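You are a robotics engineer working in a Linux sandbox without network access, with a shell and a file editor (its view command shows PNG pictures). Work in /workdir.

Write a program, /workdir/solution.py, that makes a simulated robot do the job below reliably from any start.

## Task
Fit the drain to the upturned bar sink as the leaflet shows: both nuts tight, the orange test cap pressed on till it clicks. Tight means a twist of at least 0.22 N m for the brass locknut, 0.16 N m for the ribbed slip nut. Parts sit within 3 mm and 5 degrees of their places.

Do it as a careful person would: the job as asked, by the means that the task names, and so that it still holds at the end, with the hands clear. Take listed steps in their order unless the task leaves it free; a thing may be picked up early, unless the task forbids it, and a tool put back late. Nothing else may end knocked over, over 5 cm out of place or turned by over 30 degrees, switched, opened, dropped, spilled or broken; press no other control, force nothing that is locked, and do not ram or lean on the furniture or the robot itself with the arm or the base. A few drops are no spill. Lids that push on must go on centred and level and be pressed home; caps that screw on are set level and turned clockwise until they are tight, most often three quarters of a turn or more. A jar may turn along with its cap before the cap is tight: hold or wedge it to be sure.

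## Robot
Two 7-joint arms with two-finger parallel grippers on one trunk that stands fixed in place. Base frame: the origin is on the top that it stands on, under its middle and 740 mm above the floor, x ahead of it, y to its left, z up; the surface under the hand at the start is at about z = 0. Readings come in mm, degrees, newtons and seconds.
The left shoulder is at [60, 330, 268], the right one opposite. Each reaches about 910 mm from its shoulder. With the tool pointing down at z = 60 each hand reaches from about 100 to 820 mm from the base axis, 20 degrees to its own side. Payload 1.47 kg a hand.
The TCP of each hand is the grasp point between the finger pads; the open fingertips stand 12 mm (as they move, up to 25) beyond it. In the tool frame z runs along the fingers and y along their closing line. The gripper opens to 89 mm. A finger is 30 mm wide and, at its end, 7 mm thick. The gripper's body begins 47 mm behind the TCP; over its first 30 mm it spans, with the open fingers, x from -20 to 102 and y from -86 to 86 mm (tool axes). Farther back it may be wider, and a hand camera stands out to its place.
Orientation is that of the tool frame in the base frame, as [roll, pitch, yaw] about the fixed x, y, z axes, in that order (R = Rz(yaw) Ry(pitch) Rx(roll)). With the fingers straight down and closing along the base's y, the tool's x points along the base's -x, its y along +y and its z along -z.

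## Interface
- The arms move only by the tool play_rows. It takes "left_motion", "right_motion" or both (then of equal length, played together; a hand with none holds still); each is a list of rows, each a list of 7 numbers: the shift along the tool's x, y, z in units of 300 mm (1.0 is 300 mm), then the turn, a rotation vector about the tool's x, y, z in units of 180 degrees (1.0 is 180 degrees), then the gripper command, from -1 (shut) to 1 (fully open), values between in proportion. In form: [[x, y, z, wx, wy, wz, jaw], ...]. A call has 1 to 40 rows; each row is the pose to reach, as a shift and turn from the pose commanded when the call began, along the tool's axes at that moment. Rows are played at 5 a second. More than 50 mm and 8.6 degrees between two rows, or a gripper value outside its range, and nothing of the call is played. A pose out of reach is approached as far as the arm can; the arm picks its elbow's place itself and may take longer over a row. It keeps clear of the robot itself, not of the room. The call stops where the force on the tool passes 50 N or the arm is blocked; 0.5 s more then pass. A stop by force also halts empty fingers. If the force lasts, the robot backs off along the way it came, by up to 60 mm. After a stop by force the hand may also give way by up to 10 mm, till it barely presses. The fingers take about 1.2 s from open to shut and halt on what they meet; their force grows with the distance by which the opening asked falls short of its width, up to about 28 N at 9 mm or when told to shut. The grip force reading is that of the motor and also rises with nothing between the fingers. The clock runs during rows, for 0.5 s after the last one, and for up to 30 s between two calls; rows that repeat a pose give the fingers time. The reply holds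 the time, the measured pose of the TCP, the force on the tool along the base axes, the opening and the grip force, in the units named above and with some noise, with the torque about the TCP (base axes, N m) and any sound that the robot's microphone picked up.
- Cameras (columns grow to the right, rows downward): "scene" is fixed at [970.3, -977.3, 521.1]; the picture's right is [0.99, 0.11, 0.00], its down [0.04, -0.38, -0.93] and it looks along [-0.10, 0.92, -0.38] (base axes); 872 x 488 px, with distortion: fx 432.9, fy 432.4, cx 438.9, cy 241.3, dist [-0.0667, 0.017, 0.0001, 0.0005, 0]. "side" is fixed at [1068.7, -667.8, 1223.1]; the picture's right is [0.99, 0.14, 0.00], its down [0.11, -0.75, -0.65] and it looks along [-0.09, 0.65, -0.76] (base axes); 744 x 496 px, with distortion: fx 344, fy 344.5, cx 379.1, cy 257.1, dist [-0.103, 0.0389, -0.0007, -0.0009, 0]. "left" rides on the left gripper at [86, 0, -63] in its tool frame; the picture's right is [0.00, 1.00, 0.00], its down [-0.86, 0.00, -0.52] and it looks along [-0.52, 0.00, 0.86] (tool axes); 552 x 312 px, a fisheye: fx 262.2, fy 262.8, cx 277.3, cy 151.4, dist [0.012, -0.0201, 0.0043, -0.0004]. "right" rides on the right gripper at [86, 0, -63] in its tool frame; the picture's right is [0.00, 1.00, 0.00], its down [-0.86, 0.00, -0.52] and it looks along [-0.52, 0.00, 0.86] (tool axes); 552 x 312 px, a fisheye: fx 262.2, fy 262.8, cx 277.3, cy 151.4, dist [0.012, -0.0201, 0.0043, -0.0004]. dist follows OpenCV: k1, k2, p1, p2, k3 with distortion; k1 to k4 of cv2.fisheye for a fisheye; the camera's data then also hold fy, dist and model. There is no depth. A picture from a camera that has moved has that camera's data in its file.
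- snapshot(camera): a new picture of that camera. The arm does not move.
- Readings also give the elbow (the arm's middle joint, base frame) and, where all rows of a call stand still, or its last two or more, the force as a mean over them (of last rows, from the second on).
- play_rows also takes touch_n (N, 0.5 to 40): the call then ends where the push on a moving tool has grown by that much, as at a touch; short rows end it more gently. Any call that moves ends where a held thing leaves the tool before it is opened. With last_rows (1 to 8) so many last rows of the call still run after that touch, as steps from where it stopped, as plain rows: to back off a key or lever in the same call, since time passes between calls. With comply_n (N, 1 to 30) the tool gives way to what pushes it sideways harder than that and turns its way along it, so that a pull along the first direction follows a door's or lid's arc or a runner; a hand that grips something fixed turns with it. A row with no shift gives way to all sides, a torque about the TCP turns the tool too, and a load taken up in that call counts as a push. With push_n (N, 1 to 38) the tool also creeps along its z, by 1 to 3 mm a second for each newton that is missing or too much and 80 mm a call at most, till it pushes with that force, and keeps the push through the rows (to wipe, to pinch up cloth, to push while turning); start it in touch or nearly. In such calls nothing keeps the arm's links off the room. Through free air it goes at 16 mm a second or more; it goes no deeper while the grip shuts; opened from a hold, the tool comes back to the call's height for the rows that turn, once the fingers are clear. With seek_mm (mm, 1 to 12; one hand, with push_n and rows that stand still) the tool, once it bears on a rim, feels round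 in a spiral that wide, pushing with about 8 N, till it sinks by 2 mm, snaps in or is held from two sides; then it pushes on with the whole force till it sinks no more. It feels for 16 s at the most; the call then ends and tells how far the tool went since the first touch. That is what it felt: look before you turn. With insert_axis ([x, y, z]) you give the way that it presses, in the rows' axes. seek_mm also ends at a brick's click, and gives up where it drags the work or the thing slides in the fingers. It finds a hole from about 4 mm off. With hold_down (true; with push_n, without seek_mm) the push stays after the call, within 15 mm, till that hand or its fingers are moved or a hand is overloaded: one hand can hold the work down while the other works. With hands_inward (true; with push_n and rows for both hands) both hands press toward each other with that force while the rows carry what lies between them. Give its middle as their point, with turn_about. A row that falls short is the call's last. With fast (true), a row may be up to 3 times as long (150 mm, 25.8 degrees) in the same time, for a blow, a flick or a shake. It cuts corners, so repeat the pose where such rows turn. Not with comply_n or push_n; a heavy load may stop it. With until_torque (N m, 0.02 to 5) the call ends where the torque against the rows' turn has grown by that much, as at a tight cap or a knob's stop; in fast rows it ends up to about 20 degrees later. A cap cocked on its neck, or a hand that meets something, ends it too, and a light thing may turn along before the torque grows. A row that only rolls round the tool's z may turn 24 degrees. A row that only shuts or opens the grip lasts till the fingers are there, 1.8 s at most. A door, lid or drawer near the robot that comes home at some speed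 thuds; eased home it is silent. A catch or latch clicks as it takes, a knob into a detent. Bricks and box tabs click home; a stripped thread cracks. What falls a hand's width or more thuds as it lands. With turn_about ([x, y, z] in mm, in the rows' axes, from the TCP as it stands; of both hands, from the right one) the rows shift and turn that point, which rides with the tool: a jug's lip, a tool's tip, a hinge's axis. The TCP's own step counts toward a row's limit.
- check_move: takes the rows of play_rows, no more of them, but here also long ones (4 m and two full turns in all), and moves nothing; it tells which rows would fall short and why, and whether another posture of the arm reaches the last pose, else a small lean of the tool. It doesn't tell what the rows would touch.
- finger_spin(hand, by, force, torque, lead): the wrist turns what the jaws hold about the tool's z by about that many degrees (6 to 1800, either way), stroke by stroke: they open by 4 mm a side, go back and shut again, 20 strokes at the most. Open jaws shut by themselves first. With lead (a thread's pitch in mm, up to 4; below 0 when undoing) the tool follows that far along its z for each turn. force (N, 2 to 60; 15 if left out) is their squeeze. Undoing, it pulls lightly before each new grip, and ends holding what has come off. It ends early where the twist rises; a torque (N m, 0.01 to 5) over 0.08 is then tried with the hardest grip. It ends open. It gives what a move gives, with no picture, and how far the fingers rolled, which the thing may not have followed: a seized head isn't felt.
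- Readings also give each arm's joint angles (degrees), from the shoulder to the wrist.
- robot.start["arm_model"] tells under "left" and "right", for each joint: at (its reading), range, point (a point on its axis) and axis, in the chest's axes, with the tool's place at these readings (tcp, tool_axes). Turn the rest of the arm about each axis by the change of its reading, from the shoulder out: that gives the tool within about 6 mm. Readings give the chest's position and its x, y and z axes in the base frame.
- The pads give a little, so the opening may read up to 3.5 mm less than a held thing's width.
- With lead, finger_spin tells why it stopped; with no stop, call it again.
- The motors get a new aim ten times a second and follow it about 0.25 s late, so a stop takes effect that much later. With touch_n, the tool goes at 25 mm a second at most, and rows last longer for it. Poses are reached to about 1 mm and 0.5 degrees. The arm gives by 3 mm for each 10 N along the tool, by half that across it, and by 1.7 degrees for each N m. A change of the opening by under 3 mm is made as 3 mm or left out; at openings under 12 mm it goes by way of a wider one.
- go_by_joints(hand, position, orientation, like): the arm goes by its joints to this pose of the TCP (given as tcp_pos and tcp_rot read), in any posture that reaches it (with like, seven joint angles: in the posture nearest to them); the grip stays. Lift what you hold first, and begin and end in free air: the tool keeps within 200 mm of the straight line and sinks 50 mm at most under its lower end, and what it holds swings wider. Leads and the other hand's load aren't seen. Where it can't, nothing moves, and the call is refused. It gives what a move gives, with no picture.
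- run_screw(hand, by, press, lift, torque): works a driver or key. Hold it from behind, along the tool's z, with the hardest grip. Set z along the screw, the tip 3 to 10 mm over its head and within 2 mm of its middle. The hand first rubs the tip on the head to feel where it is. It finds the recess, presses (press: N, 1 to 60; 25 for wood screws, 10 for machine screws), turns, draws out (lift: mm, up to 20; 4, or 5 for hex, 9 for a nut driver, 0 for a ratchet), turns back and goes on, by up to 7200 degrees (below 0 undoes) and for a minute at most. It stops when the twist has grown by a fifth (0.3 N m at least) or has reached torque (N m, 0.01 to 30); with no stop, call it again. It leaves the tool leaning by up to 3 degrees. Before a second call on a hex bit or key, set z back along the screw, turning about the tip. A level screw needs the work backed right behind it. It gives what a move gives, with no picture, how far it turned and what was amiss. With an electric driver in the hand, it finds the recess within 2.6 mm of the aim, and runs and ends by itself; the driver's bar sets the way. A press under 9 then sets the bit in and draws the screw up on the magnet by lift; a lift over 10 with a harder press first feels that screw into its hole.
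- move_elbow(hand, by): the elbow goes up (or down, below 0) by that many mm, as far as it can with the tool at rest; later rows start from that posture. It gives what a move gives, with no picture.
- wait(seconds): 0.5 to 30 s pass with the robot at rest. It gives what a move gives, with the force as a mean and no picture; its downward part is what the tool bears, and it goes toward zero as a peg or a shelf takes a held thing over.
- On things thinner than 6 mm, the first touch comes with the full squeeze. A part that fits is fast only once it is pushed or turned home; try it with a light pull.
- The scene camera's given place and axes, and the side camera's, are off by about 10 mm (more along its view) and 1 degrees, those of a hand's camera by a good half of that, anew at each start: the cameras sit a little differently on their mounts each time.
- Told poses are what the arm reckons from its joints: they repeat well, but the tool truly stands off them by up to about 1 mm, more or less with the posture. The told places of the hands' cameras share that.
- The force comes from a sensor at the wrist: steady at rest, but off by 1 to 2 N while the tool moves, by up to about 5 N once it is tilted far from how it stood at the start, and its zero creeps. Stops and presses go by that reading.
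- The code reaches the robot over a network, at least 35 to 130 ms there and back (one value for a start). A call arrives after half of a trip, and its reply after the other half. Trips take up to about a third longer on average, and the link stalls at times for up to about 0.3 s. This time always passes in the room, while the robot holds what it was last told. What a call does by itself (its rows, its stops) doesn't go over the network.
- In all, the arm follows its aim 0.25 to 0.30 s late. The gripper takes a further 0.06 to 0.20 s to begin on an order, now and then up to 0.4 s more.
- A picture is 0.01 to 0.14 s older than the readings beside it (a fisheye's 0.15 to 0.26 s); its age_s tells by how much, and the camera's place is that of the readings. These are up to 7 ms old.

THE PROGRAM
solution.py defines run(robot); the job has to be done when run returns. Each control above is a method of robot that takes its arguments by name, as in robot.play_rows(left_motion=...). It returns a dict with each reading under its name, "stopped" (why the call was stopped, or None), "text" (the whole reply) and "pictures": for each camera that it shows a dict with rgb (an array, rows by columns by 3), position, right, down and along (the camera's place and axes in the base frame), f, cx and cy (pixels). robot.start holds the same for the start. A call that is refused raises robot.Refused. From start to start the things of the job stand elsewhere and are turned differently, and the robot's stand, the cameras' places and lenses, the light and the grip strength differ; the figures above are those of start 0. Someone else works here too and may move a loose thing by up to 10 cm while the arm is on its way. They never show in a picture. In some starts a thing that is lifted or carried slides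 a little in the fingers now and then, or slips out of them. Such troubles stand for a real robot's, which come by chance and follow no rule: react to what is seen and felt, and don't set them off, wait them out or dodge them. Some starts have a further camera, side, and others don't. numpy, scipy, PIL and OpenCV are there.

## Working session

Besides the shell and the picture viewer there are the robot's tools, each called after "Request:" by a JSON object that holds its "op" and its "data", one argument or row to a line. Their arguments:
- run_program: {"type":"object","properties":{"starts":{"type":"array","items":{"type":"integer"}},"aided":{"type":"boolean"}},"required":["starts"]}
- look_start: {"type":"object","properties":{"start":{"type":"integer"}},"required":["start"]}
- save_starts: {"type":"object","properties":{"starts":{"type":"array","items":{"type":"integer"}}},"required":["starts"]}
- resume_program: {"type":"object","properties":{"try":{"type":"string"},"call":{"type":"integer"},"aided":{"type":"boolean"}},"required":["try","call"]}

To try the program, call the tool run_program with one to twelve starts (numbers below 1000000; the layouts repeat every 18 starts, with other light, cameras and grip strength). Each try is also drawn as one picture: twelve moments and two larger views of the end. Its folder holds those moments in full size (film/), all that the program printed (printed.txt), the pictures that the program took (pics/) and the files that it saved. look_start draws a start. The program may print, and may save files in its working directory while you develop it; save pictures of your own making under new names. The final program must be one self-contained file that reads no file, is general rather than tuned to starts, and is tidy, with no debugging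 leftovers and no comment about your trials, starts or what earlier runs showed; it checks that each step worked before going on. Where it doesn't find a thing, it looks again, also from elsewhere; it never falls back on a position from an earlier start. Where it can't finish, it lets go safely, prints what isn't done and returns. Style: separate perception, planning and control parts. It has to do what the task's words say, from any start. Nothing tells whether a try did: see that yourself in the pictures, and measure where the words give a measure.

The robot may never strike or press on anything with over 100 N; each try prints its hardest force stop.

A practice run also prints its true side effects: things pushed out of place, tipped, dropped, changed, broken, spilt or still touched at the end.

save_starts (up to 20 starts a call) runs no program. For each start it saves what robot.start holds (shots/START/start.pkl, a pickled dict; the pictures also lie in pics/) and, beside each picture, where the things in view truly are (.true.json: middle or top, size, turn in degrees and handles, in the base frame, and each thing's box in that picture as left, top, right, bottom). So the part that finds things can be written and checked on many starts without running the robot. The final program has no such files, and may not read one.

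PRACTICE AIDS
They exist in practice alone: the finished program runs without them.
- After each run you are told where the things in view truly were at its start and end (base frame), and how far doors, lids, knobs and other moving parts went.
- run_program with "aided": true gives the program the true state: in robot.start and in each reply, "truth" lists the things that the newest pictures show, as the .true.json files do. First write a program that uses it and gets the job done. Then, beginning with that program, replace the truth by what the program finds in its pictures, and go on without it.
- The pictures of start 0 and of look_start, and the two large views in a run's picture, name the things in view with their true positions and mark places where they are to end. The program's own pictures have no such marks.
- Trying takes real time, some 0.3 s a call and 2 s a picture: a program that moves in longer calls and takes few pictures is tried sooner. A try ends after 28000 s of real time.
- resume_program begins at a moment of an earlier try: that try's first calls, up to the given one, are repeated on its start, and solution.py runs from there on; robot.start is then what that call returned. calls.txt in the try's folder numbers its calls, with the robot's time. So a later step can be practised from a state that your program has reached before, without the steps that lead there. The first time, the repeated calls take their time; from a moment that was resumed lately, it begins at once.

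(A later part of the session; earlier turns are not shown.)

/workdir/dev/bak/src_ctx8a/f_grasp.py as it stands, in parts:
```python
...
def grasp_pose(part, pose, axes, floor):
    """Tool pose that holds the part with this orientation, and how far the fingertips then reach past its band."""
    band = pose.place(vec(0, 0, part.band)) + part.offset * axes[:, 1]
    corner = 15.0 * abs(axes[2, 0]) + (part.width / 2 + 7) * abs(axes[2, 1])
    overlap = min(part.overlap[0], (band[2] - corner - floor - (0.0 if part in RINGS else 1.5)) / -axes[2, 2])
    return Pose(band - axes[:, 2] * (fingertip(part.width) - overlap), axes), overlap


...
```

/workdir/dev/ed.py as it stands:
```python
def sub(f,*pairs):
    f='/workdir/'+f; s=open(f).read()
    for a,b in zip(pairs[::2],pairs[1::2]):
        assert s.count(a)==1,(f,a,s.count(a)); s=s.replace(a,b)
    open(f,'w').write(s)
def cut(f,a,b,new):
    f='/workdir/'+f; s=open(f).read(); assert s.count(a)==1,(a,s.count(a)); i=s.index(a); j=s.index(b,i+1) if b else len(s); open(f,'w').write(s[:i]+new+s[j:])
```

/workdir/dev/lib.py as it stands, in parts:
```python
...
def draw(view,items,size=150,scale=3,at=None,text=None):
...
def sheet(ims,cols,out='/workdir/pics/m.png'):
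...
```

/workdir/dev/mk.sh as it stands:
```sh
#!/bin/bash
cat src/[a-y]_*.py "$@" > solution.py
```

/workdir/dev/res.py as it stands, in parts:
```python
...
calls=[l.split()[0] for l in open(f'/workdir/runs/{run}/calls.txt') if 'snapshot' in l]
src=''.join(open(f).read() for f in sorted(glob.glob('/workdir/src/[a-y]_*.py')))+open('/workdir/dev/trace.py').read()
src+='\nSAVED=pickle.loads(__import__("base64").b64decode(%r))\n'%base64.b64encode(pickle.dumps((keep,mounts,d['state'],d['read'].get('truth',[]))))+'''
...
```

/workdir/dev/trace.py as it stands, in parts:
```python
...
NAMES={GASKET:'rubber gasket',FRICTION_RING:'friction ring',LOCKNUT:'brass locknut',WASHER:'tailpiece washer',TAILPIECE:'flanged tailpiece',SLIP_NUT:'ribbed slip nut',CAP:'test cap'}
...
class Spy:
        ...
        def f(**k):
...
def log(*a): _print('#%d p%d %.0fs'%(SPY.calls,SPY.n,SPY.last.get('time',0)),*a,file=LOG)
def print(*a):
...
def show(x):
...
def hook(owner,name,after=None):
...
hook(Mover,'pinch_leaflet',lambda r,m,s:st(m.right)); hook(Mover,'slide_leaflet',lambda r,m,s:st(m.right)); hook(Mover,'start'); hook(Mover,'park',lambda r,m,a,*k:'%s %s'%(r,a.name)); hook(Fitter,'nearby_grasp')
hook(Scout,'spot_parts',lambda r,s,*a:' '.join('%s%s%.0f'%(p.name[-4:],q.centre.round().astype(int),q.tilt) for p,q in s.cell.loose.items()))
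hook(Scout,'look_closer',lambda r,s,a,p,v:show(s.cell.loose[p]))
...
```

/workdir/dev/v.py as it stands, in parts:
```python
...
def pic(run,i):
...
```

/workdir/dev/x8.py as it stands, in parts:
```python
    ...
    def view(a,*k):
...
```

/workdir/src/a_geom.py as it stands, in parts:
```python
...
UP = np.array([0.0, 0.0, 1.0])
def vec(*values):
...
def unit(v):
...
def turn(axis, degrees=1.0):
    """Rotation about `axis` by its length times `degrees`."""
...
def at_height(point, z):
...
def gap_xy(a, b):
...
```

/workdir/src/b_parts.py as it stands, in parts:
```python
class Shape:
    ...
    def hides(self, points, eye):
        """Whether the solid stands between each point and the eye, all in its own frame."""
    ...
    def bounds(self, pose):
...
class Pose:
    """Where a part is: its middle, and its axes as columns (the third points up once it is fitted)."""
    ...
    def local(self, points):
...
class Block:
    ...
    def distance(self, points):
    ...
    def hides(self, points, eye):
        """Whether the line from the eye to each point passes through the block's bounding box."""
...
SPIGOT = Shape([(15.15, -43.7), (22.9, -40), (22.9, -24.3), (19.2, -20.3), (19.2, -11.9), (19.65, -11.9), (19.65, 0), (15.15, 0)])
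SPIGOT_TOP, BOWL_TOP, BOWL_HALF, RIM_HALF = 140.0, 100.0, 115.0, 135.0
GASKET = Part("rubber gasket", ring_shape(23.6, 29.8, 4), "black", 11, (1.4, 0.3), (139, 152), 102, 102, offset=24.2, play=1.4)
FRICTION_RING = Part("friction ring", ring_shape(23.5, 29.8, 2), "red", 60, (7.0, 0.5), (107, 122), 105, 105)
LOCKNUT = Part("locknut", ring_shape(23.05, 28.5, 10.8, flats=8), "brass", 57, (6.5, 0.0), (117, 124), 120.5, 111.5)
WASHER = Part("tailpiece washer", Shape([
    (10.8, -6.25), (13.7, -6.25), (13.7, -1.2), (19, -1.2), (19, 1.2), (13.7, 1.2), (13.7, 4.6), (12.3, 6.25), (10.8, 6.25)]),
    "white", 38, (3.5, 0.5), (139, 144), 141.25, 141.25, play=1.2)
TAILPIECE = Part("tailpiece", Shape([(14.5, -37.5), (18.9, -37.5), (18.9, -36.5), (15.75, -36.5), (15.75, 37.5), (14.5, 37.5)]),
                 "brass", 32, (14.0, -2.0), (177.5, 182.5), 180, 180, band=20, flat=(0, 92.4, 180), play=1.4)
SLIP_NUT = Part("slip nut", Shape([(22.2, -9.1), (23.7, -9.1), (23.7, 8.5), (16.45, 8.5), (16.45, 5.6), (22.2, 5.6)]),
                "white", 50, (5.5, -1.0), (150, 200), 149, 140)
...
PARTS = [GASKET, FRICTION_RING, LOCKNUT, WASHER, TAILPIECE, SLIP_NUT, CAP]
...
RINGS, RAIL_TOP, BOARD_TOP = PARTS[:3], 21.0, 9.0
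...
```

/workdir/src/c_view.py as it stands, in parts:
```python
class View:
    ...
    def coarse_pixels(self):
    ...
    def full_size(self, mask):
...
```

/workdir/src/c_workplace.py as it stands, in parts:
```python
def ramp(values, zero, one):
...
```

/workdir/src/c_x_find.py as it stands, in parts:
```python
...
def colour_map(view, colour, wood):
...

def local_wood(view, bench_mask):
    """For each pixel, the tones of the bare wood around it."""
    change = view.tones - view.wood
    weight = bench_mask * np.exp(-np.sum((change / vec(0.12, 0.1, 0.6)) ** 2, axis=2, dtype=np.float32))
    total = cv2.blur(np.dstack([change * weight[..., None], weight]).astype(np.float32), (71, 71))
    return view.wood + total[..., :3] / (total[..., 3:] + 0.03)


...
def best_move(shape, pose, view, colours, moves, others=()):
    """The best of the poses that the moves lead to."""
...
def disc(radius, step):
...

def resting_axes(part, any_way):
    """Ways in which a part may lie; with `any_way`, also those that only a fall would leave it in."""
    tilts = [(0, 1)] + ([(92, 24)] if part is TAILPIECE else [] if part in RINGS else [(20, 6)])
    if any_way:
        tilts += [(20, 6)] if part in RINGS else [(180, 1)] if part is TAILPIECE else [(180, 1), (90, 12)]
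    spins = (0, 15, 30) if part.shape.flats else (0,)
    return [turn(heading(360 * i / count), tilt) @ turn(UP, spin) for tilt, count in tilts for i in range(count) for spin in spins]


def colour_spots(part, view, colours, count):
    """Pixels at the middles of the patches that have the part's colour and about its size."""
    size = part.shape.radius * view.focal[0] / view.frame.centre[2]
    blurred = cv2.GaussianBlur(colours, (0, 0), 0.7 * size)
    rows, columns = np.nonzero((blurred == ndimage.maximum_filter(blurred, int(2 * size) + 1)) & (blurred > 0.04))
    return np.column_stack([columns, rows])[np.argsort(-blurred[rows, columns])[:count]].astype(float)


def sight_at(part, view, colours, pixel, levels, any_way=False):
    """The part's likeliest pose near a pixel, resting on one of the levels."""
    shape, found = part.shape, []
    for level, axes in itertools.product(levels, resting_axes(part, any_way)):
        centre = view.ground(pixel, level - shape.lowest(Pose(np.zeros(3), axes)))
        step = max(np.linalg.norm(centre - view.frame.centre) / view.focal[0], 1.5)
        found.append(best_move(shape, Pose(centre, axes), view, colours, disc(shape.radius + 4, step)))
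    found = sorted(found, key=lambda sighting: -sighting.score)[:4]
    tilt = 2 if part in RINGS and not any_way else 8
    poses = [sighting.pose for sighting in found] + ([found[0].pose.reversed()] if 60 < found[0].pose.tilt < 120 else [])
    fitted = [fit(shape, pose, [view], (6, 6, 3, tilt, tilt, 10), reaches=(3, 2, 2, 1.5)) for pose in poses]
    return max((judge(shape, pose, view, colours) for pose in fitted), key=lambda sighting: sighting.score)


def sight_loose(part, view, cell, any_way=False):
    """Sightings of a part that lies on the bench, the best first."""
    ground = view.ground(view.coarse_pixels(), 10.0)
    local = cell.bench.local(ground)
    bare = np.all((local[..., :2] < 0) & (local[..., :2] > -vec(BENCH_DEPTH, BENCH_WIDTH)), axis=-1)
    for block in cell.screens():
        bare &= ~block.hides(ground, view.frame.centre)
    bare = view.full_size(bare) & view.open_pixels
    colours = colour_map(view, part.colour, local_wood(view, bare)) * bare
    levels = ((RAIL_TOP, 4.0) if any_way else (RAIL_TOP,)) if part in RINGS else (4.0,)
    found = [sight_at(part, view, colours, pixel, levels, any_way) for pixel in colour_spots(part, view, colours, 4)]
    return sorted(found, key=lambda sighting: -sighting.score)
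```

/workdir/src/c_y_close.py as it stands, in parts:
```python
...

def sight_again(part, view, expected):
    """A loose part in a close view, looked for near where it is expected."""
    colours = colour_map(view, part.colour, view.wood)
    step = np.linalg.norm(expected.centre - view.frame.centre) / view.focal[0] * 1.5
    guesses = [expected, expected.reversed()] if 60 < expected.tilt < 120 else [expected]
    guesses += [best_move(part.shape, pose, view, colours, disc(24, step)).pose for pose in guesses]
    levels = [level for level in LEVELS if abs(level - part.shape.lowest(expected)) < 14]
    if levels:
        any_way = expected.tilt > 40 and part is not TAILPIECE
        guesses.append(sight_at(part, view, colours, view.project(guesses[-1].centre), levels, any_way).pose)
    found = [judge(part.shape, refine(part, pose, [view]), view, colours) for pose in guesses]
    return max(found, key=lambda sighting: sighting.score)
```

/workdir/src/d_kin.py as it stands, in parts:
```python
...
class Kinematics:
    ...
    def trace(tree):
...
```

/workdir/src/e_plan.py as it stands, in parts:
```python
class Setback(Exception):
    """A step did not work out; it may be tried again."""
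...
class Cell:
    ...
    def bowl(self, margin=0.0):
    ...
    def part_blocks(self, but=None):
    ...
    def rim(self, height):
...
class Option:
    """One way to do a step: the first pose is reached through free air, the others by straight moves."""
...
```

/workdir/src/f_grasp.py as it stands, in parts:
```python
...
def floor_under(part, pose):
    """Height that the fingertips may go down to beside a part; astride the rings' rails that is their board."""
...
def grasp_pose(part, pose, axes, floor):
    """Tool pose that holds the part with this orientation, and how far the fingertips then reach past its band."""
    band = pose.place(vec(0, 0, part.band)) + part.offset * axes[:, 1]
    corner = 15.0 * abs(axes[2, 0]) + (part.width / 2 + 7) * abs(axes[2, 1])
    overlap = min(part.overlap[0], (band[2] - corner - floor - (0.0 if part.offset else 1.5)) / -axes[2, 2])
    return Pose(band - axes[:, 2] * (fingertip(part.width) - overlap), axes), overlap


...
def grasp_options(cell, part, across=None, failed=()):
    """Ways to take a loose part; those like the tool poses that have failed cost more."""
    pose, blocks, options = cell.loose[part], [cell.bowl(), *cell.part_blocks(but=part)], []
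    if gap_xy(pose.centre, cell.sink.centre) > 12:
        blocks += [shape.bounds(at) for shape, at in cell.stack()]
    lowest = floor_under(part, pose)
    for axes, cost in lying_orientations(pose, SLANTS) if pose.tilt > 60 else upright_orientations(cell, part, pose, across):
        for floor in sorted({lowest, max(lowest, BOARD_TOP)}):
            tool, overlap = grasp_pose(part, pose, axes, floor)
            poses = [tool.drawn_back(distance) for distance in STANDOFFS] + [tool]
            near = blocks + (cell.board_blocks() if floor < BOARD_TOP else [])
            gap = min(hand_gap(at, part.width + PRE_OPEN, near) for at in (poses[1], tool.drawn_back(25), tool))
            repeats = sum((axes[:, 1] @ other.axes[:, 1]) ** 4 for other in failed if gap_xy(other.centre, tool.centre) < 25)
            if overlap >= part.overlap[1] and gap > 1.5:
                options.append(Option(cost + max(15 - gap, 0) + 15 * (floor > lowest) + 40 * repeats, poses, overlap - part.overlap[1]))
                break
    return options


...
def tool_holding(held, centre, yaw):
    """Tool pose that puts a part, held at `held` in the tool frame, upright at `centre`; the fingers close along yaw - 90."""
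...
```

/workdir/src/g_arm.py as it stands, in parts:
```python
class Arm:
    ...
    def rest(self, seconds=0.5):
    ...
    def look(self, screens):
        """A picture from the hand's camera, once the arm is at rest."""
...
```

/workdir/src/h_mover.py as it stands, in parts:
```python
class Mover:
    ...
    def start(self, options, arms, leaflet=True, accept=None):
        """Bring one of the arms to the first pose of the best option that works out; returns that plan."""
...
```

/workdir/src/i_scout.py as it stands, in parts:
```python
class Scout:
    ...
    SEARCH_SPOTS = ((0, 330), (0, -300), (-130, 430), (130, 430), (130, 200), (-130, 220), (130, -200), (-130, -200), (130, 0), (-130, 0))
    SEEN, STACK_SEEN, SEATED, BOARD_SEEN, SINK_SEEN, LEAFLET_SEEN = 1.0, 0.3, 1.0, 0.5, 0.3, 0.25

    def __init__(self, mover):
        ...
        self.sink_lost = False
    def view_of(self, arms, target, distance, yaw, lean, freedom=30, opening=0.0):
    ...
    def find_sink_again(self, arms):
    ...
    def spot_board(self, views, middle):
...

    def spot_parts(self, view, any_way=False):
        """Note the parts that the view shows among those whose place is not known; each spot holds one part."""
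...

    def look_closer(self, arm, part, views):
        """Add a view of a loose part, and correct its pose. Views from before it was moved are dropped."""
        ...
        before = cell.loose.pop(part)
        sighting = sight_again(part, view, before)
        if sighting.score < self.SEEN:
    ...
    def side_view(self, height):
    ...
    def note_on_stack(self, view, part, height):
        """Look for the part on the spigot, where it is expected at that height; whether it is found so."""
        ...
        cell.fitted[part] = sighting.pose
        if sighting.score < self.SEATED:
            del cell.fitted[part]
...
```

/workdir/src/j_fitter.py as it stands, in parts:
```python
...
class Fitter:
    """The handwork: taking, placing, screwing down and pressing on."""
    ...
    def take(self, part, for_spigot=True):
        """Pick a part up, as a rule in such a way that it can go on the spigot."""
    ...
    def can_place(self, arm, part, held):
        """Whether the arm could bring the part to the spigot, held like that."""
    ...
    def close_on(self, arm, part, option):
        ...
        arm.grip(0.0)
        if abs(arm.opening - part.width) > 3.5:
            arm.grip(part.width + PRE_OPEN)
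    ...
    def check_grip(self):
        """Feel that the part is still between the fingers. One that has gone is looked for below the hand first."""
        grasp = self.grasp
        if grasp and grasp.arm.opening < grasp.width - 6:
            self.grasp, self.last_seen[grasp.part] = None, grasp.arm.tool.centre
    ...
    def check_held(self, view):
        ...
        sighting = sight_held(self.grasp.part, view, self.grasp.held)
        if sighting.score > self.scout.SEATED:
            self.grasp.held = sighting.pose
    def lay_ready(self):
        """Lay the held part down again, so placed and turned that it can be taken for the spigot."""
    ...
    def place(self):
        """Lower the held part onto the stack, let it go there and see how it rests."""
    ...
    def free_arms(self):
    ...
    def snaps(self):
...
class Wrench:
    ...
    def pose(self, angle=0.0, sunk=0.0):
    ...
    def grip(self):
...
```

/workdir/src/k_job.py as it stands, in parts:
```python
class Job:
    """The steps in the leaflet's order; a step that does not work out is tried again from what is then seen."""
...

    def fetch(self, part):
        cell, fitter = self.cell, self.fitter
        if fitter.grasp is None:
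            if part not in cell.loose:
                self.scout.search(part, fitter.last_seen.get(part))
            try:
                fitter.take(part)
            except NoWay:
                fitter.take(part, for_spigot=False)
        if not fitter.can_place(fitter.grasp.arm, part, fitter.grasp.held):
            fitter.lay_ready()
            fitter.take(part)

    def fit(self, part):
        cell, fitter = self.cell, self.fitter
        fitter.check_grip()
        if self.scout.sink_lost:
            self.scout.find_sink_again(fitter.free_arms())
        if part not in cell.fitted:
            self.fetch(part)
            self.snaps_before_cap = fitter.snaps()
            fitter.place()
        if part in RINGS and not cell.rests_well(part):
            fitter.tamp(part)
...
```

View /workdir/pics/m.png

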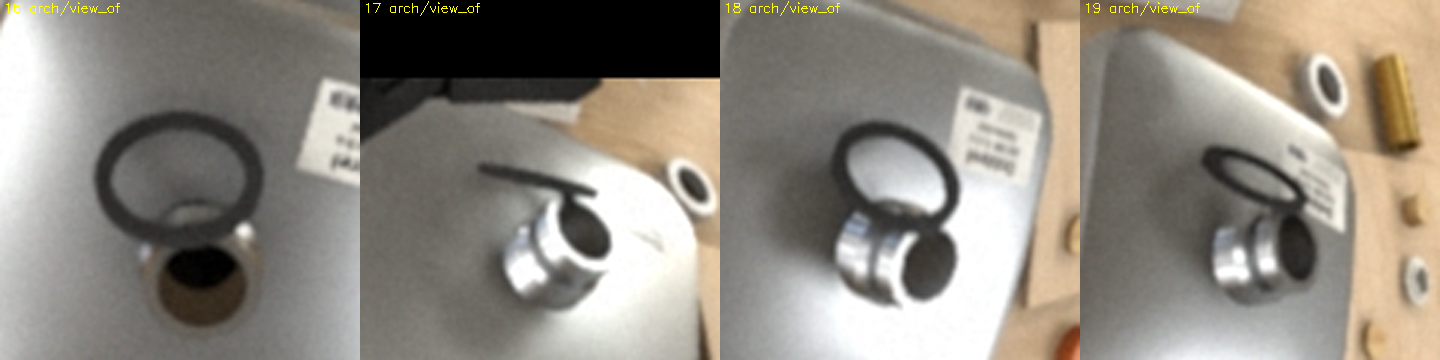

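```bash
cd /workdir && cat > /tmp/e.py <<'EOF'
exec(open('/workdir/dev/ed.py').read())
sub('src/f_grasp.py','(0.0 if part.offset else 1.5)','(0.0 if part in RINGS else 1.5)',
'''    pose, blocks, options = cell.loose[part], [cell.bowl(), *cell.part_blocks(but=part)], []
''','''    pose, options = cell.loose[part], []
    lowest = floor_under(part, pose)
    blocks = cell.part_blocks(but=part) + [cell.bowl(-10 if lowest == BOWL_TOP else 0)]
''','''    lowest = floor_under(part, pose)
    for axes''','''    for axes''')
sub('src/c_x_find.py',
'''def local_wood(''','''def steel_map(view, part):
    """For each pixel: how much it has the part's colour and stands out from the smooth steel round it."""
    size = part.shape.radius * view.focal[0] / max(view.frame.centre[2] - BOWL_TOP, 90)
    steel = cv2.medianBlur(view.image.astype(np.uint8), 2 * int(1.8 * size) + 1)
    change = np.abs(np.log((cv2.GaussianBlur(view.image, (0, 0), 0.6) + 8) / (steel + 8.0))).max(axis=2)
    return colour_map(view, part.colour, view.wood) * ramp(change, 0.04, 0.12).astype(np.float32)


def local_wood(''',
'tilts += [(20, 6)] if part in RINGS','tilts += [(20, 6), (45, 10)] if part in RINGS',
'''def colour_spots(part, view, colours, count):''','''def colour_spots(part, view, colours, level, count=4):''',
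'''    size = part.shape.radius * view.focal[0] / view.frame.centre[2]
''','''    size = part.shape.radius * view.focal[0] / (view.frame.centre[2] - level)
''',
'''    found = [sight_at(part, view, colours, pixel, levels, any_way) for pixel in colour_spots(part, view, colours, 4)]
    return sorted(found, key=lambda sighting: -sighting.score)
''','''    return [sight_at(part, view, colours, pixel, levels, any_way) for pixel in colour_spots(part, view, colours, 0.0)]


def sight_on_sink(part, view, cell):
    """Sightings of a part that has fallen on the top of the bowl or on the rim round it."""
    colours, found = steel_map(view, part) * view.open_pixels, []
    for level, half in ((BOWL_TOP, BOWL_HALF), (2.0, RIM_HALF + 10)):
        ground = view.ground(view.coarse_pixels(), level + 5)
        inside = np.all(np.abs(cell.sink.local(ground)[..., :2]) < half, axis=-1)
        inside &= ~(SPIGOT.bounds(cell.sink) if level == BOWL_TOP else cell.bowl(-8)).hides(ground, view.frame.centre)
        spots = colour_spots(part, view, colours * view.full_size(inside), level)
        found += [sight_at(part, view, colours, pixel, (level,), any_way=True) for pixel in spots]
    return [sighting for sighting in found if gap_xy(sighting.pose.centre, cell.sink.centre) > 12]
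''',
'''"""Sightings of a part that lies on the bench, the best first."""''','''"""Sightings of a part that lies on the bench."""''')
sub('src/c_y_close.py','''def sight_again(part, view, expected):
    """A loose part in a close view, looked for near where it is expected."""
    colours = colour_map(view, part.colour, view.wood)
''','''def sight_again(part, view, expected, on_steel):
    """A loose part in a close view, looked for near where it is expected."""
    colours = steel_map(view, part) if on_steel else colour_map(view, part.colour, view.wood)
''')
cut('src/i_scout.py','    def spot_parts(','    def look_closer','''    def spot_parts(self, view):
        """Note the parts that the view shows among those whose place is not known."""
        wanted = [part for part in PARTS if part not in self.cell.loose and part not in self.cell.fitted]
        self.note_loose([(sighting, part) for part in wanted for sighting in sight_loose(part, view, self.cell)])

    def note_loose(self, found):
        """Take over the clear ones among pairs of sighting and part; each spot holds one part."""
        for sighting, part in sorted(found, key=lambda pair: -pair[0].score):
            free = all(gap_xy(sighting.pose.centre, pose.centre) > 30 for pose in self.cell.loose.values())
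            if sighting.score > self.SEEN and free and part not in self.cell.loose:
                self.cell.loose[part] = sighting.pose

    def search(self, part, last_seen):
        """Look for a part where it was last seen, and then all over the sink and the bench."""
        cell = self.cell
        if last_seen is not None and gap_xy(last_seen, cell.sink.centre) < 80:
            self.note_on_stack(self.side_view(part.rest), part, part.rest)
        spots = [at_height(cell.sink.centre, 0) + cell.bench.axes @ vec(x, y, 0) for x, y in self.SEARCH_SPOTS]
        if last_seen is not None:
            spots = [at_height(last_seen, 0)] + sorted(spots, key=lambda spot: gap_xy(spot, last_seen))
        for spot in spots:
            if part not in cell.loose and part not in cell.fitted:
                with suppress(NoWay):
                    self.search_view(part, self.view_of(self.mover.arms, spot, 400, 0, 24, 180), spot)
        if part not in cell.loose and part not in cell.fitted:
            raise Setback(f"the {part.name} was not found")

    def search_view(self, part, view, spot):
        self.spot_board([view], spot)
        self.spot_parts(view)
        if part not in self.cell.loose:
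            found = sight_loose(part, view, self.cell, any_way=True) + sight_on_sink(part, view, self.cell)
            self.note_loose([(sighting, part) for sighting in found])

''')
sub('src/i_scout.py','sight_again(part, view, before)','sight_again(part, view, before, cell.rim(300).distance(before.centre) < 10)',
'if sighting.score < self.SEATED:','if sighting.score < self.ON_STACK:',
'SEEN, STACK_SEEN, SEATED, BOARD_SEEN, SINK_SEEN, LEAFLET_SEEN = 1.0, 0.3, 1.0, 0.5, 0.3, 0.25','''SEEN, HELD, ON_STACK = 1.0, 1.0, 1.15  # least scores of a part that is loose, in the hand, on the spigot
    STACK_SEEN, BOARD_SEEN, SINK_SEEN, LEAFLET_SEEN = 0.3, 0.5, 0.3, 0.25''')
sub('src/j_fitter.py','self.scout.SEATED','self.scout.HELD',
'if abs(arm.opening - part.width) > 3.5:','if abs(arm.opening - part.width) > (6.0 if part.offset else 3.5):',
'grasp.arm.opening < grasp.width - 6:','grasp.arm.opening < max(grasp.width - 6, 0.4 * grasp.width):')
cut('src/k_job.py','    def fetch(','        if part in RINGS and not','''    def fetch(self, part):
        fitter = self.fitter
        if fitter.grasp is None:
            try:
                fitter.take(part)
            except NoWay:
                fitter.take(part, for_spigot=False)
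        if not fitter.can_place(fitter.grasp.arm, part, fitter.grasp.held):
            fitter.lay_ready()
            fitter.take(part)

    def fit(self, part):
        cell, fitter = self.cell, self.fitter
        fitter.check_grip()
        if self.scout.sink_lost:
            self.scout.find_sink_again(fitter.free_arms())
        if not (fitter.grasp or part in cell.loose or part in cell.fitted):
            self.scout.search(part, fitter.last_seen.get(part))
        if part not in cell.fitted:
            self.fetch(part)
            self.snaps_before_cap = fitter.snaps()
            fitter.place()
''')
sub('dev/trace.py',"hook(Scout,'spot_parts',","hook(G,'sight_on_sink',lambda r,p,*a:show(sorted(r,key=lambda s:-s.score))); hook(Scout,'note_loose',")
EOF
python /tmp/e.py; cat > /tmp/a.py <<'EOF'
exec(open('/workdir/dev/v.py').read())
for i in range(14,22):
    v=pic('033_start62',i); t=time.time(); r=sorted(sight_on_sink(GASKET,v,v.cell),key=lambda s:-s.score)
    print(i,v.frame.centre.round(),'%.0fs'%(time.time()-t),[(s.pose.centre.round().tolist(),round(s.pose.tilt),round(s.score,2)) for s in r[:3]])
for run in ('033_start55','033_start63','033_start64','033_start58','033_start57'):
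  for i in (3,7):
    v=pic(run,i); v.cell=pic(run,12).cell; v.wood=pic(run,12).wood
    print(run,i,[(p.name[-6:],)+max([(round(s.score,2),s.pose.centre.round().tolist()) for s in sight_on_sink(p,v,v.cell)]+[(0,)]) for p in (GASKET,WASHER,SLIP_NUT,TAILPIECE)])
EOF
python /tmp/a.py
```

```text
14 [554.  39. 401.] 1s [([460.0, 71.0, 122.0], 48, np.float32(1.0)), ([615.0, 71.0, 122.0], 44, np.float32(0.3))]
15 [676.  75. 402.] 1s [([607.0, 118.0, 122.0], 46, np.float32(0.49)), ([611.0, 120.0, 25.0], 41, np.float32(0.38))]
16 [416.  75. 401.] 1s [([461.0, 70.0, 122.0], 48, np.float32(1.28)), ([426.0, 99.0, 112.0], 24, np.float32(0.33)), ([366.0, 107.0, 24.0], 45, np.float32(0.31))]
17 [ 677. -125.  401.] 2s [([569.0, 154.0, 123.0], 45, np.float32(1.65)), ([501.0, 48.0, 123.0], 43, np.float32(0.51)), ([567.0, -6.0, 14.0], 18, np.float32(0.4))]
18 [ 417. -126.  401.] 2s [([468.0, 65.0, 123.0], 42, np.float32(0.78)), ([555.0, -68.0, 112.0], 20, np.float32(0.36)), ([540.0, -34.0, 25.0], 40, np.float32(0.35))]
19 [ 547. -225.  401.] 1s [([478.0, 44.0, 122.0], 49, np.float32(0.81)), ([545.0, -41.0, 122.0], 43, np.float32(0.4)), ([456.0, -28.0, 25.0], 46, np.float32(0.29))]
20 [758. 280. 384.] 1s [([453.0, 65.0, 122.0], 43, np.float32(1.25)), ([596.0, 152.0, 14.0], 17, np.float32(0.28))]
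21 [353. 264. 403.] 2s [([462.0, 70.0, 123.0], 48, np.float32(1.53)), ([439.0, 201.0, 24.0], 49, np.float32(0.42)), ([579.0, 148.0, 123.0], 46, np.float32(0.34))]
033_start55 3 [('gasket', np.float32(0.61), [417.0, -17.0, 112.0]), ('washer', np.float32(0.79), [404.0, 65.0, 119.0]), ('ip nut', np.float32(0.87), [414.0, 61.0, 124.0]), ('lpiece', 0)]
033_start55 7 [('gasket', np.float32(0.78), [409.0, 11.0, 112.0]), ('washer', np.float32(0.95), [609.0, -50.0, 21.0]), ('ip nut', np.float32(0.72), [524.0, 69.0, 124.0]), ('lpiece', 0)]
033_start63 3 [('gasket', np.float32(0.67), [431.0, 48.0, 123.0]), ('washer', np.float32(0.82), [598.0, -101.0, 21.0]), ('ip nut', np.float32(0.75), [615.0, 70.0, 26.0]), ('lpiece', 0)]
033_start63 7 [('gasket', np.float32(0.28), [591.0, 62.0, 123.0]), ('washer', np.float32(0.7), [589.0, -63.0, 21.0]), ('ip nut', np.float32(1.08), [586.0, -77.0, 26.0]), ('lpiece', 0)]
033_start64 3 [('gasket', np.float32(0.75), [371.0, 62.0, 123.0]), ('washer', np.float32(1.01), [586.0, 87.0, 21.0]), ('ip nut', np.float32(0.94), [547.0, 20.0, 124.0]), ('lpiece', 0)]
033_start64 7 [('gasket', np.float32(0.67), [441.0, -27.0, 122.0]), ('washer', np.float32(1.01), [586.0, 118.0, 21.0]), ('ip nut', np.float32(1.0), [408.0, 145.0, 26.0]), ('lpiece', 0)]
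033_start58 3 [('gasket', np.float32(0.85), [320.0, 54.0, 112.0]), ('washer', np.float32(1.01), [432.0, 158.0, 119.0]), ('ip nut', np.float32(0.73), [528.0, -5.0, 26.0]), ('lpiece', 0)]
033_start58 7 [('gasket', np.float32(0.52), [359.0, 35.0, 123.0]), ('washer', np.float32(0.81), [448.0, -120.0, 21.0]), ('ip nut', np.float32(0.85), [399.0, 12.0, 124.0]), ('lpiece', 0)]
033_start57 3 [('gasket', np.float32(0.38), [398.0, 73.0, 123.0]), ('washer', np.float32(0.96), [611.0, 81.0, 21.0]), ('ip nut', np.float32(0.79), [559.0, -17.0, 124.0]), ('lpiece', 0)]
033_start57 7 [('gasket', np.float32(0.49), [419.0, 13.0, 112.0]), ('washer', np.float32(0.85), [618.0, -85.0, 21.0]), ('ip nut', np.float32(1.14), [630.0, 2.0, 26.0]), ('lpiece', 0)]
```

```bash
cd /workdir && grep -n "def sight_on_sink" -A12 src/c_x_find.py | head -16 && cat > /tmp/a.py <<'EOF'
exec(open('/workdir/dev/v.py').read())
ims=[]
for run,i,p in (('033_start62',17,GASKET),('033_start57',7,SLIP_NUT),('033_start63',7,SLIP_NUT),('033_start64',3,WASHER),('033_start64',7,WASHER),('033_start58',3,WASHER),('033_start55',7,WASHER),('033_start57',3,WASHER)):
    v=pic(run,i)
    if i<10: v.cell=pic(run,12).cell; v.wood=pic(run,12).wood
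    s=max(sight_on_sink(p,v,v.cell),key=lambda s:s.score)
    ims.append(draw(v,[(p.shape,s.pose)],120,3,text='%s %d %s %.2f t%.0f'%(run[-2:],i,p.name[-6:],s.score,s.pose.tilt)))
sheet(ims,4)
EOF
python /tmp/a.py
```

```text
112:def sight_on_sink(part, view, cell):
113-    """Sightings of a part that has fallen on the top of the bowl or on the rim round it."""
114-    colours, found = steel_map(view, part) * view.open_pixels, []
115-    for level, half in ((BOWL_TOP, BOWL_HALF), (2.0, RIM_HALF + 10)):
116-        ground = view.ground(view.coarse_pixels(), level + 5)
117-        inside = np.all(np.abs(cell.sink.local(ground)[..., :2]) < half, axis=-1)
118-        inside &= ~(SPIGOT.bounds(cell.sink) if level == BOWL_TOP else cell.bowl(-8)).hides(ground, view.frame.centre)
119-        spots = colour_spots(part, view, colours * view.full_size(inside), level)
120-        found += [sight_at(part, view, colours, pixel, (level,), any_way=True) for pixel in spots]
121-    return [sighting for sighting in found if gap_xy(sighting.pose.centre, cell.sink.centre) > 12]
```

View /workdir/pics/m.png

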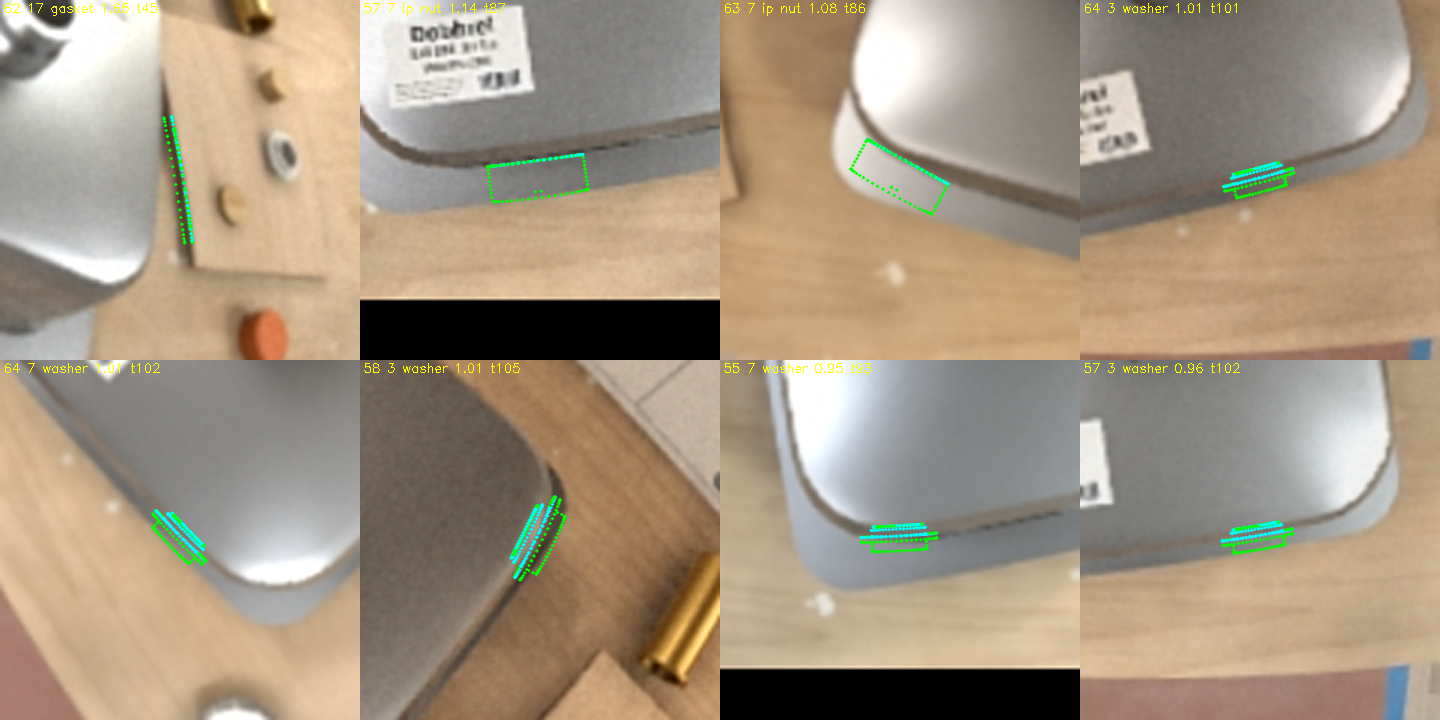

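```bash
cd /workdir && cat > /tmp/e.py <<'EOF'
exec(open('/workdir/dev/ed.py').read())
cut('src/c_x_find.py','def resting_axes(','    spins =','''def resting_axes(part, any_way):
    """Ways in which a part may lie; with `any_way`, also those that only a fall would leave it in."""
    tilts = [(0, 1)] + ([(92, 24)] if part is TAILPIECE else [] if part in RINGS else [(20, 6)])
    if any_way and part is not TAILPIECE:
        tilts += [(20, 6), (45, 10)] if part in RINGS else [(45, 10)] if part is WASHER else [(180, 1), (90, 12)]
''')
sub('src/c_x_find.py','''        found.append(best_move(shape, Pose(centre, axes), view, colours, disc(shape.radius + 4, step)))
''','''        edge_on = abs(unit(centre - view.frame.centre) @ axes[:, 2]) < 0.4  # it would then match any straight line
        if not edge_on or axes[2, 2] > 0.99 or part is TAILPIECE:
            found.append(best_move(shape, Pose(centre, axes), view, colours, disc(shape.radius + 4, step)))
''')
EOF
python /tmp/e.py; cat > /tmp/a.py <<'EOF'
exec(open('/workdir/dev/v.py').read())
for i in range(14,22):
    v=pic('033_start62',i); t=time.time(); r=sorted(sight_on_sink(GASKET,v,v.cell),key=lambda s:-s.score)
    print(i,[(s.pose.centre.round().tolist(),round(s.pose.tilt),round(float(s.score),2)) for s in r[:2]])
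for run in ('033_start55','033_start63','033_start64','033_start58','033_start57'):
  for i in (3,7):
    v=pic(run,i); v.cell=pic(run,12).cell; v.wood=pic(run,12).wood
    print(run,i,[(p.name[-6:],max([round(float(s.score),2) for s in sight_on_sink(p,v,v.cell)]+[0])) for p in (GASKET,WASHER,SLIP_NUT,TAILPIECE)])
EOF
python /tmp/a.py; cat > dev/drops.py <<'EOF'

# ---- practice only: let go of parts on the way, to rehearse the recovery
DROPS={GASKET:1,FRICTION_RING:1,WASHER:3}
_place=Fitter.place
def place(f):
    g=f.grasp; cell=f.cell
    if DROPS.get(g.part,0)>0:
        DROPS[g.part]-=1; rng=np.random.default_rng(int(abs(cell.sink.centre[0])*1000)+SPY.calls)
        away=unit(at_height(g.origin.centre-cell.sink.centre,0)); d=rng.choice([45,70,95,125,160,220])
        spot=at_height(cell.sink.centre+turn(UP,rng.uniform(-25,25))@away*d,rng.uniform(185,235) if d<170 else 130)
        f.mover.start([Option(0.0,[tool_holding(g.held,spot,y)]) for y in range(0,360,30)],[g.arm])
        g.arm.grip(g.part.width+12); g.arm.rest(2.0); g.arm.grip(0.0); f.mover.look(g.arm)
        t=SPY.T.get(NAMES[g.part]); print('DROPPED',g.part.name,'at',d,spot,'->',t and (t['centre'],t['tilt']),'sink',cell.sink.centre)
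        f.check_grip()
    return _place(f)
Fitter.place=place
PARTS_ALL=list(PARTS)
_fit=Job.fit
def fit_(j,part):
    if PARTS.index(part)>PARTS.index(WASHER): return
    return _fit(j,part)
Job.fit=fit_
EOF
dev/mk.sh dev/trace.py dev/drops.py; python dev/fake.py 0 | cut -c1-250
```

```text
14 [([460.0, 71.0, 122.0], 48, 1.0), ([615.0, 71.0, 122.0], 44, 0.3)]
15 [([607.0, 118.0, 122.0], 46, 0.49), ([611.0, 120.0, 25.0], 41, 0.38)]
16 [([461.0, 70.0, 122.0], 48, 1.28), ([426.0, 99.0, 112.0], 24, 0.33)]
17 [([585.0, 179.0, 112.0], 19, 0.52), ([498.0, 54.0, 123.0], 45, 0.44)]
18 [([468.0, 65.0, 123.0], 42, 0.78), ([555.0, -68.0, 112.0], 20, 0.36)]
19 [([477.0, 41.0, 123.0], 40, 0.51), ([549.0, -81.0, 122.0], 43, 0.36)]
20 [([476.0, 77.0, 112.0], 21, 0.52), ([596.0, 152.0, 14.0], 17, 0.28)]
21 [([462.0, 70.0, 123.0], 48, 1.53), ([439.0, 201.0, 24.0], 49, 0.42)]
033_start55 3 [('gasket', 0.61), ('washer', 0.89), ('ip nut', 0.63), ('lpiece', 0)]
033_start55 7 [('gasket', 0.78), ('washer', 0.85), ('ip nut', 0.62), ('lpiece', 0)]
033_start63 3 [('gasket', 0.67), ('washer', 0.77), ('ip nut', 0.63), ('lpiece', 0)]
033_start63 7 [('gasket', 0.28), ('washer', 0.64), ('ip nut', 0.49), ('lpiece', 0)]
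033_start64 3 [('gasket', 0.75), ('washer', 0.74), ('ip nut', 0.53), ('lpiece', 0)]
033_start64 7 [('gasket', 0.67), ('washer', 0.77), ('ip nut', 0.52), ('lpiece', 0)]
033_start58 3 [('gasket', 0.85), ('washer', 0.82), ('ip nut', 0.65), ('lpiece', 0)]
033_start58 7 [('gasket', 0.52), ('washer', 0.75), ('ip nut', 0.61), ('lpiece', 0)]
033_start57 3 [('gasket', 0.38), ('washer', 0.84), ('ip nut', 0.55), ('lpiece', 0)]
033_start57 7 [('gasket', 0.49), ('washer', 0.75), ('ip nut', 0.53), ('lpiece', 0)]
  FAIL in go_to_part 42 52 6s [array([ 165.,  -29., -114.,   99.,  -28.,   71.,   89.]), array([-165.,  -26.,  121.,   83.,   23.,   83.,  -14.])]
  FAIL in go_to_part 0 0 0s [array([ 166.,  -16., -163.,  124.,   -7.,   41.,   87.]), array([-165.,  -26.,  121.,   83.,   23.,   83.,  -14.])]
Stopped: no safe way there was found. Not done: friction ring, locknut, tailpiece washer, tailpiece, slip nut, test cap.
0 1 calls 100 17s pi:R5/0 vi:L23/6 vi:L10/0 vi:L6/0 vi:L11/0 go:R8/0 pl:R4/0 go:R2/0 se:R0/0
```

```bash
cd /workdir && sed -i 's/(7.0, 0.5), (107, 122)/(7.0, 0.5), (111, 124)/' src/b_parts.py && (python dev/fake.py 0 3 | cut -c1-300 & python dev/fake.py 5 10 | cut -c1-300; wait); dev/mk.sh dev/trace.py dev/drops.py
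```

```text
  FAIL in go_to_part 6 7 2s [array([ 30.,   0., -60., 105.,   0.,  75.,  -0.]), array([-133.,  -15.,  165.,  100.,    4.,   66., -149.])]
5 7 calls 268 29s pi:R5/0 vi:L17/6 vi:L4/0 vi:L1/0 vi:L6/0 go:R8/0 pl:R6/0 go:R3/0 pl:R2/0 go:R11/9 pl:R2/0 sc:R2/0 go:L5/2 pl:L4/0 go:L33/22 se:L16/11 go:L17/12 pl:L19/0 go:L3/0 pl:L6/0 sc:R20/12 go:R9/5 pl:R2/0 pr:R0/0
10 7 calls 249 29s pi:R5/0 vi:L31/18 vi:L14/0 vi:L8/6 vi:L16/0 go:R8/0 pl:R3/0 go:R3/0 pl:R7/0 go:R9/6 pl:R3/0 sc:R5/0 go:R25/11 pl:R3/0 go:L19/4 pl:L5/0 go:L2/0 pl:L16/0 sc:L4/0 go:L3/0 pl:L16/0 pr:R2/0
0 7 calls 250 33s pi:R5/0 vi:L23/6 vi:L10/0 vi:L6/0 vi:L11/0 go:R8/0 pl:R4/0 go:R2/0 pl:R7/0 go:R10/7 pl:R3/0 sc:R3/0 go:L10/0 pl:L9/0 go:L22/11 pl:L2/0 go:L3/0 pl:L12/0 sc:L4/0 go:L29/22 pl:L3/0 pr:R2/0
3 7 calls 254 30s pi:R5/0 vi:L20/6 vi:L8/0 vi:L4/0 vi:L8/0 go:R7/0 pl:R3/0 go:R3/0 pl:R7/0 go:R8/3 pl:R3/0 sc:R3/0 go:R22/11 pl:R3/0 go:L4/0 pl:L5/0 go:L25/22 pl:L3/0 sc:R25/12 go:L3/0 pl:L10/0 pr:R2/0
```

Request:
{"op": "run_program", "data": {
  "starts": [72,74,78,83],
  "aided": true
}}

```text
start 72: the program ran to its end; ended at 391 s after 271 calls; force stops 0; side effects: none; picture: runs/034_start72/film.png
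truly, at the start (base frame, mm): upturned bar sink middle [492.0, 37.0, 70.0], turned -74.0 degrees; rubber gasket middle [609.0, -223.0, 23.0], turned 101.0 degrees; friction ring middle [544.0, -308.0, 22.0], turned 101.0 degrees; tailpiece washer middle [474.0, 485.0, 6.0], turned 35.0 degrees; flanged tailpiece middle [472.0, 310.0, 47.0], turned 163.0 degrees; brass locknut middle [452.0, -255.0, 27.0], turned 101.0 degrees; ribbed slip nut middle [633.0, 443.0, 9.0], turned -54.0 degrees; test cap middle [346.0, 393.0, 10.0], turned -162.0 degrees; leaflet middle [199.0, -36.0, 133.0], turned 90.0 degrees; ring board middle [537.0, -273.0, 11.0], turned 101.0 degrees
truly, at the end (base frame, mm): upturned bar sink middle [492.0, 37.0, 70.0], turned -74.0 degrees; rubber gasket middle [492.0, 36.0, 102.0], turned 21.0 degrees; friction ring middle [512.0, -31.0, 101.0], turned 179.0 degrees; tailpiece washer middle [474.0, 485.0, 6.0], turned 35.0 degrees; flanged tailpiece middle [472.0, 310.0, 47.0], turned 163.0 degrees; brass locknut middle [453.0, -254.0, 27.0], turned 101.0 degrees; ribbed slip nut middle [633.0, 443.0, 9.0], turned -54.0 degrees; test cap middle [346.0, 393.0, 10.0], turned -162.0 degrees; pipe board middle [490.0, 360.0, 15.0], turned 90.0 degrees; ring board middle [538.0, -273.0, 11.0], turned 101.0 degrees
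#105 DROPPED rubber gasket at 160 [618.5 -61.8 222.5] -> ([616.0, -93.0, 3.0], 2) sink [492.4  36.8 140. ]
#105 Setback: the rubber gasket is not in the hand.
#175 DROPPED friction ring at 70 [511.6 -29.1 187.8] -> ([512.0, -31.0, 101.0], 0) sink [492.   38.1 140. ]
#175 Setback: the friction ring is not in the hand.
#187 Setback: no safe way there was found.
#187 Setback: no safe way there was found.
#214 Setback: no safe way there was found.
#214 Setback: no safe way there was found.
#214 Setback: no safe way there was found.
#240 Setback: no safe way there was found.
#240 Setback: no safe way there was found.
#240 Setback: no safe way there was found.
#266 Setback: no safe way there was found.
#266 Setback: no safe way there was found.
#266 Stopped: no safe way there was found. Not done: friction ring, locknut, tailpiece washer, tailpiece, slip nut, test cap.
done 1/7, 41 pictures, cpu 60s, wall 528s

start 74: the program ran to its end; ended at 484 s after 324 calls; force stops 0; side effects: none; picture: runs/034_start74/film.png
truly, at the start (base frame, mm): upturned bar sink middle [493.0, 123.0, 70.0], turned -21.0 degrees; rubber gasket middle [604.0, -173.0, 23.0], turned 96.0 degrees; friction ring middle [532.0, -251.0, 22.0], turned 96.0 degrees; tailpiece washer middle [373.0, 339.0, 6.0], turned 138.0 degrees; flanged tailpiece middle [350.0, 439.0, 38.0], turned -62.0 degrees; brass locknut middle [445.0, -190.0, 27.0], turned 96.0 degrees; ribbed slip nut middle [554.0, 548.0, 9.0], turned 114.0 degrees; test cap middle [634.0, 412.0, 10.0], turned 178.0 degrees; leaflet middle [197.0, 28.0, 133.0], turned 90.0 degrees; ring board middle [528.0, -216.0, 11.0], turned 96.0 degrees; pipe board middle [490.0, 410.0, 15.0], turned 90.0 degrees
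truly, at the end (base frame, mm): 
#116 DROPPED rubber gasket at 220 [582.  -78.1 130. ] -> ([578.0, -173.0, 20.0], 162) sink [493.5 123.3 140. ]
#116 Setback: the rubber gasket is not in the hand.
#145 Setback: a finger met something beside the rubber gasket.
#207 DROPPED friction ring at 70 [516.8  58.1 190.8] -> ([532.0, -251.0, 22.0], 0) sink [492.7 123.8 140. ]
#207 Setback: the friction ring is not in the hand.
#219 Setback: no safe way there was found.
#219 Setback: no safe way there was found.
#252 Setback: no safe way there was found.
#252 Setback: no safe way there was found.
#252 Setback: no safe way there was found.
#288 Setback: no safe way there was found.
#288 Setback: no safe way there was found.
#288 Setback: no safe way there was found.
#321 Setback: no safe way there was found.
#321 Setback: no safe way there was found.
#321 Stopped: no safe way there was found. Not done: friction ring, locknut, tailpiece washer, tailpiece, slip nut, test cap.
done 1/7, 45 pictures, cpu 74s, wall 674s

start 78: the program ran to its end; ended at 373 s after 255 calls; force stops 0; side effects: none; picture: runs/034_start78/film.png
truly, at the start (base frame, mm): upturned bar sink middle [479.0, 42.0, 70.0], turned 86.0 degrees; rubber gasket middle [589.0, -205.0, 23.0], turned 98.0 degrees; friction ring middle [519.0, -286.0, 22.0], turned 98.0 degrees; tailpiece washer middle [503.0, 228.0, 6.0], turned 54.0 degrees; flanged tailpiece middle [557.0, 467.0, 38.0], turned 13.0 degrees; brass locknut middle [431.0, -227.0, 27.0], turned 98.0 degrees; ribbed slip nut middle [350.0, 413.0, 9.0], turned 178.0 degrees; test cap middle [528.0, 395.0, 19.0], turned 75.0 degrees; leaflet middle [187.0, -16.0, 133.0], turned 91.0 degrees; ring board middle [515.0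, -251.0, 11.0], turned 98.0 degrees
truly, at the end (base frame, mm): upturned bar sink middle [479.0, 42.0, 70.0], turned 86.0 degrees; rubber gasket middle [480.0, 42.0, 102.0], turned 20.0 degrees; friction ring middle [420.0, -103.0, 2.0], turned -88.0 degrees; tailpiece washer middle [503.0, 228.0, 6.0], turned 54.0 degrees; flanged tailpiece middle [557.0, 467.0, 38.0], turned 13.0 degrees; brass locknut middle [431.0, -227.0, 27.0], turned 98.0 degrees; ribbed slip nut middle [350.0, 413.0, 9.0], turned 178.0 degrees; test cap middle [528.0, 395.0, 19.0], turned 75.0 degrees; pipe board middle [490.0, 360.0, 15.0], turned 90.0 degrees; ring board middle [515.0, -251.0, 11.0], turned 98.0 degrees
#114 DROPPED rubber gasket at 160 [578.9 -83.3 198.9] -> ([577.0, -118.0, 3.0], 2) sink [478.7  41.4 140. ]
#114 Setback: the rubber gasket is not in the hand.
#174 DROPPED friction ring at 160 [ 437.1 -113.6  226.6] -> ([420.0, -103.0, 2.0], 177) sink [479.2  40.8 140. ]
#174 Setback: the friction ring is not in the hand.
#181 Setback: no safe way there was found.
#181 Setback: no safe way there was found.
#207 Setback: no safe way there was found.
#207 Setback: no safe way there was found.
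#207 Setback: no safe way there was found.
#230 Setback: no safe way there was found.
#230 Setback: no safe way there was found.
#230 Setback: no safe way there was found.
#252 Setback: no safe way there was found.
#252 Setback: no safe way there was found.
#252 Stopped: no safe way there was found. Not done: friction ring, locknut, tailpiece washer, tailpiece, slip nut, test cap.
done 1/7, 41 pictures, cpu 66s, wall 512s

start 83: the program ran to its end; ended at 635 s after 460 calls; force stops 0; side effects: none; picture: runs/034_start83/film.png
truly, at the start (base frame, mm): upturned bar sink middle [491.0, 17.0, 70.0], turned 74.0 degrees; rubber gasket middle [629.0, -254.0, 23.0], turned 90.0 degrees; friction ring middle [550.0, -325.0, 22.0], turned 90.0 degrees; tailpiece washer middle [543.0, 307.0, 15.0], turned 160.0 degrees; flanged tailpiece middle [440.0, 341.0, 47.0], turned 84.0 degrees; brass locknut middle [469.0, -255.0, 27.0], turned 90.0 degrees; ribbed slip nut middle [533.0, 378.0, 18.0], turned -106.0 degrees; test cap middle [364.0, 303.0, 16.0], turned 105.0 degrees; leaflet middle [193.0, -4.0, 133.0], turned 85.0 degrees; pipe board middle [486.0, 320.0, 15.0], turned 68.0 degrees; ring board middle [549.0, -290.0, 11.0], turned 90.0 degrees
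truly, at the end (base frame, mm): 
#111 DROPPED rubber gasket at 95 [539.  -65.6 221.3] -> ([529.0, -81.0, 102.0], 0) sink [491.8  16.9 140. ]
#111 Setback: the rubber gasket is not in the hand.
#132 Setback: the rubber gasket is not in the hand.
#133 Setback: the right arm was stopped: stopped (right hand): the held thing left the tool; the commanded pose is now the measured one.
#221 DROPPED friction ring at 125 [552.7 -90.4 210.3] -> ([601.0, -148.0, 2.0], 178) sink [490.7  18.1 140. ]
#221 Setback: the friction ring is not in the hand.
#241 Setback: the fingers did not close on the friction ring.
#261 Setback: the fingers did not close on the friction ring.
#293 Setback: the right arm was stopped: stopped in row 3 (right hand): the held thing left the tool; the commanded pose is now the measured one.
#295 Setback: the friction ring is not in the hand.
#312 Setback: the right arm was stopped: stopped in row 4 (right hand): the held thing left the tool; the commanded pose is now the measured one.
#360 Setback: the right arm was stopped: stopped (right hand): the held thing left the tool; the commanded pose is now the measured one.
#362 Setback: the friction ring is not in the hand.
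#382 Setback: the fingers did not close on the friction ring.
#426 Setback: the fingers did not close on the friction ring.
#432 Setback: the friction ring is no longer where it was.
#456 Stopped: the fingers did not close on the friction ring. Not done: friction ring, locknut, tailpiece washer, tailpiece, slip nut, test cap.
done 1/7, 67 pictures, cpu 87s, wall 875s
```

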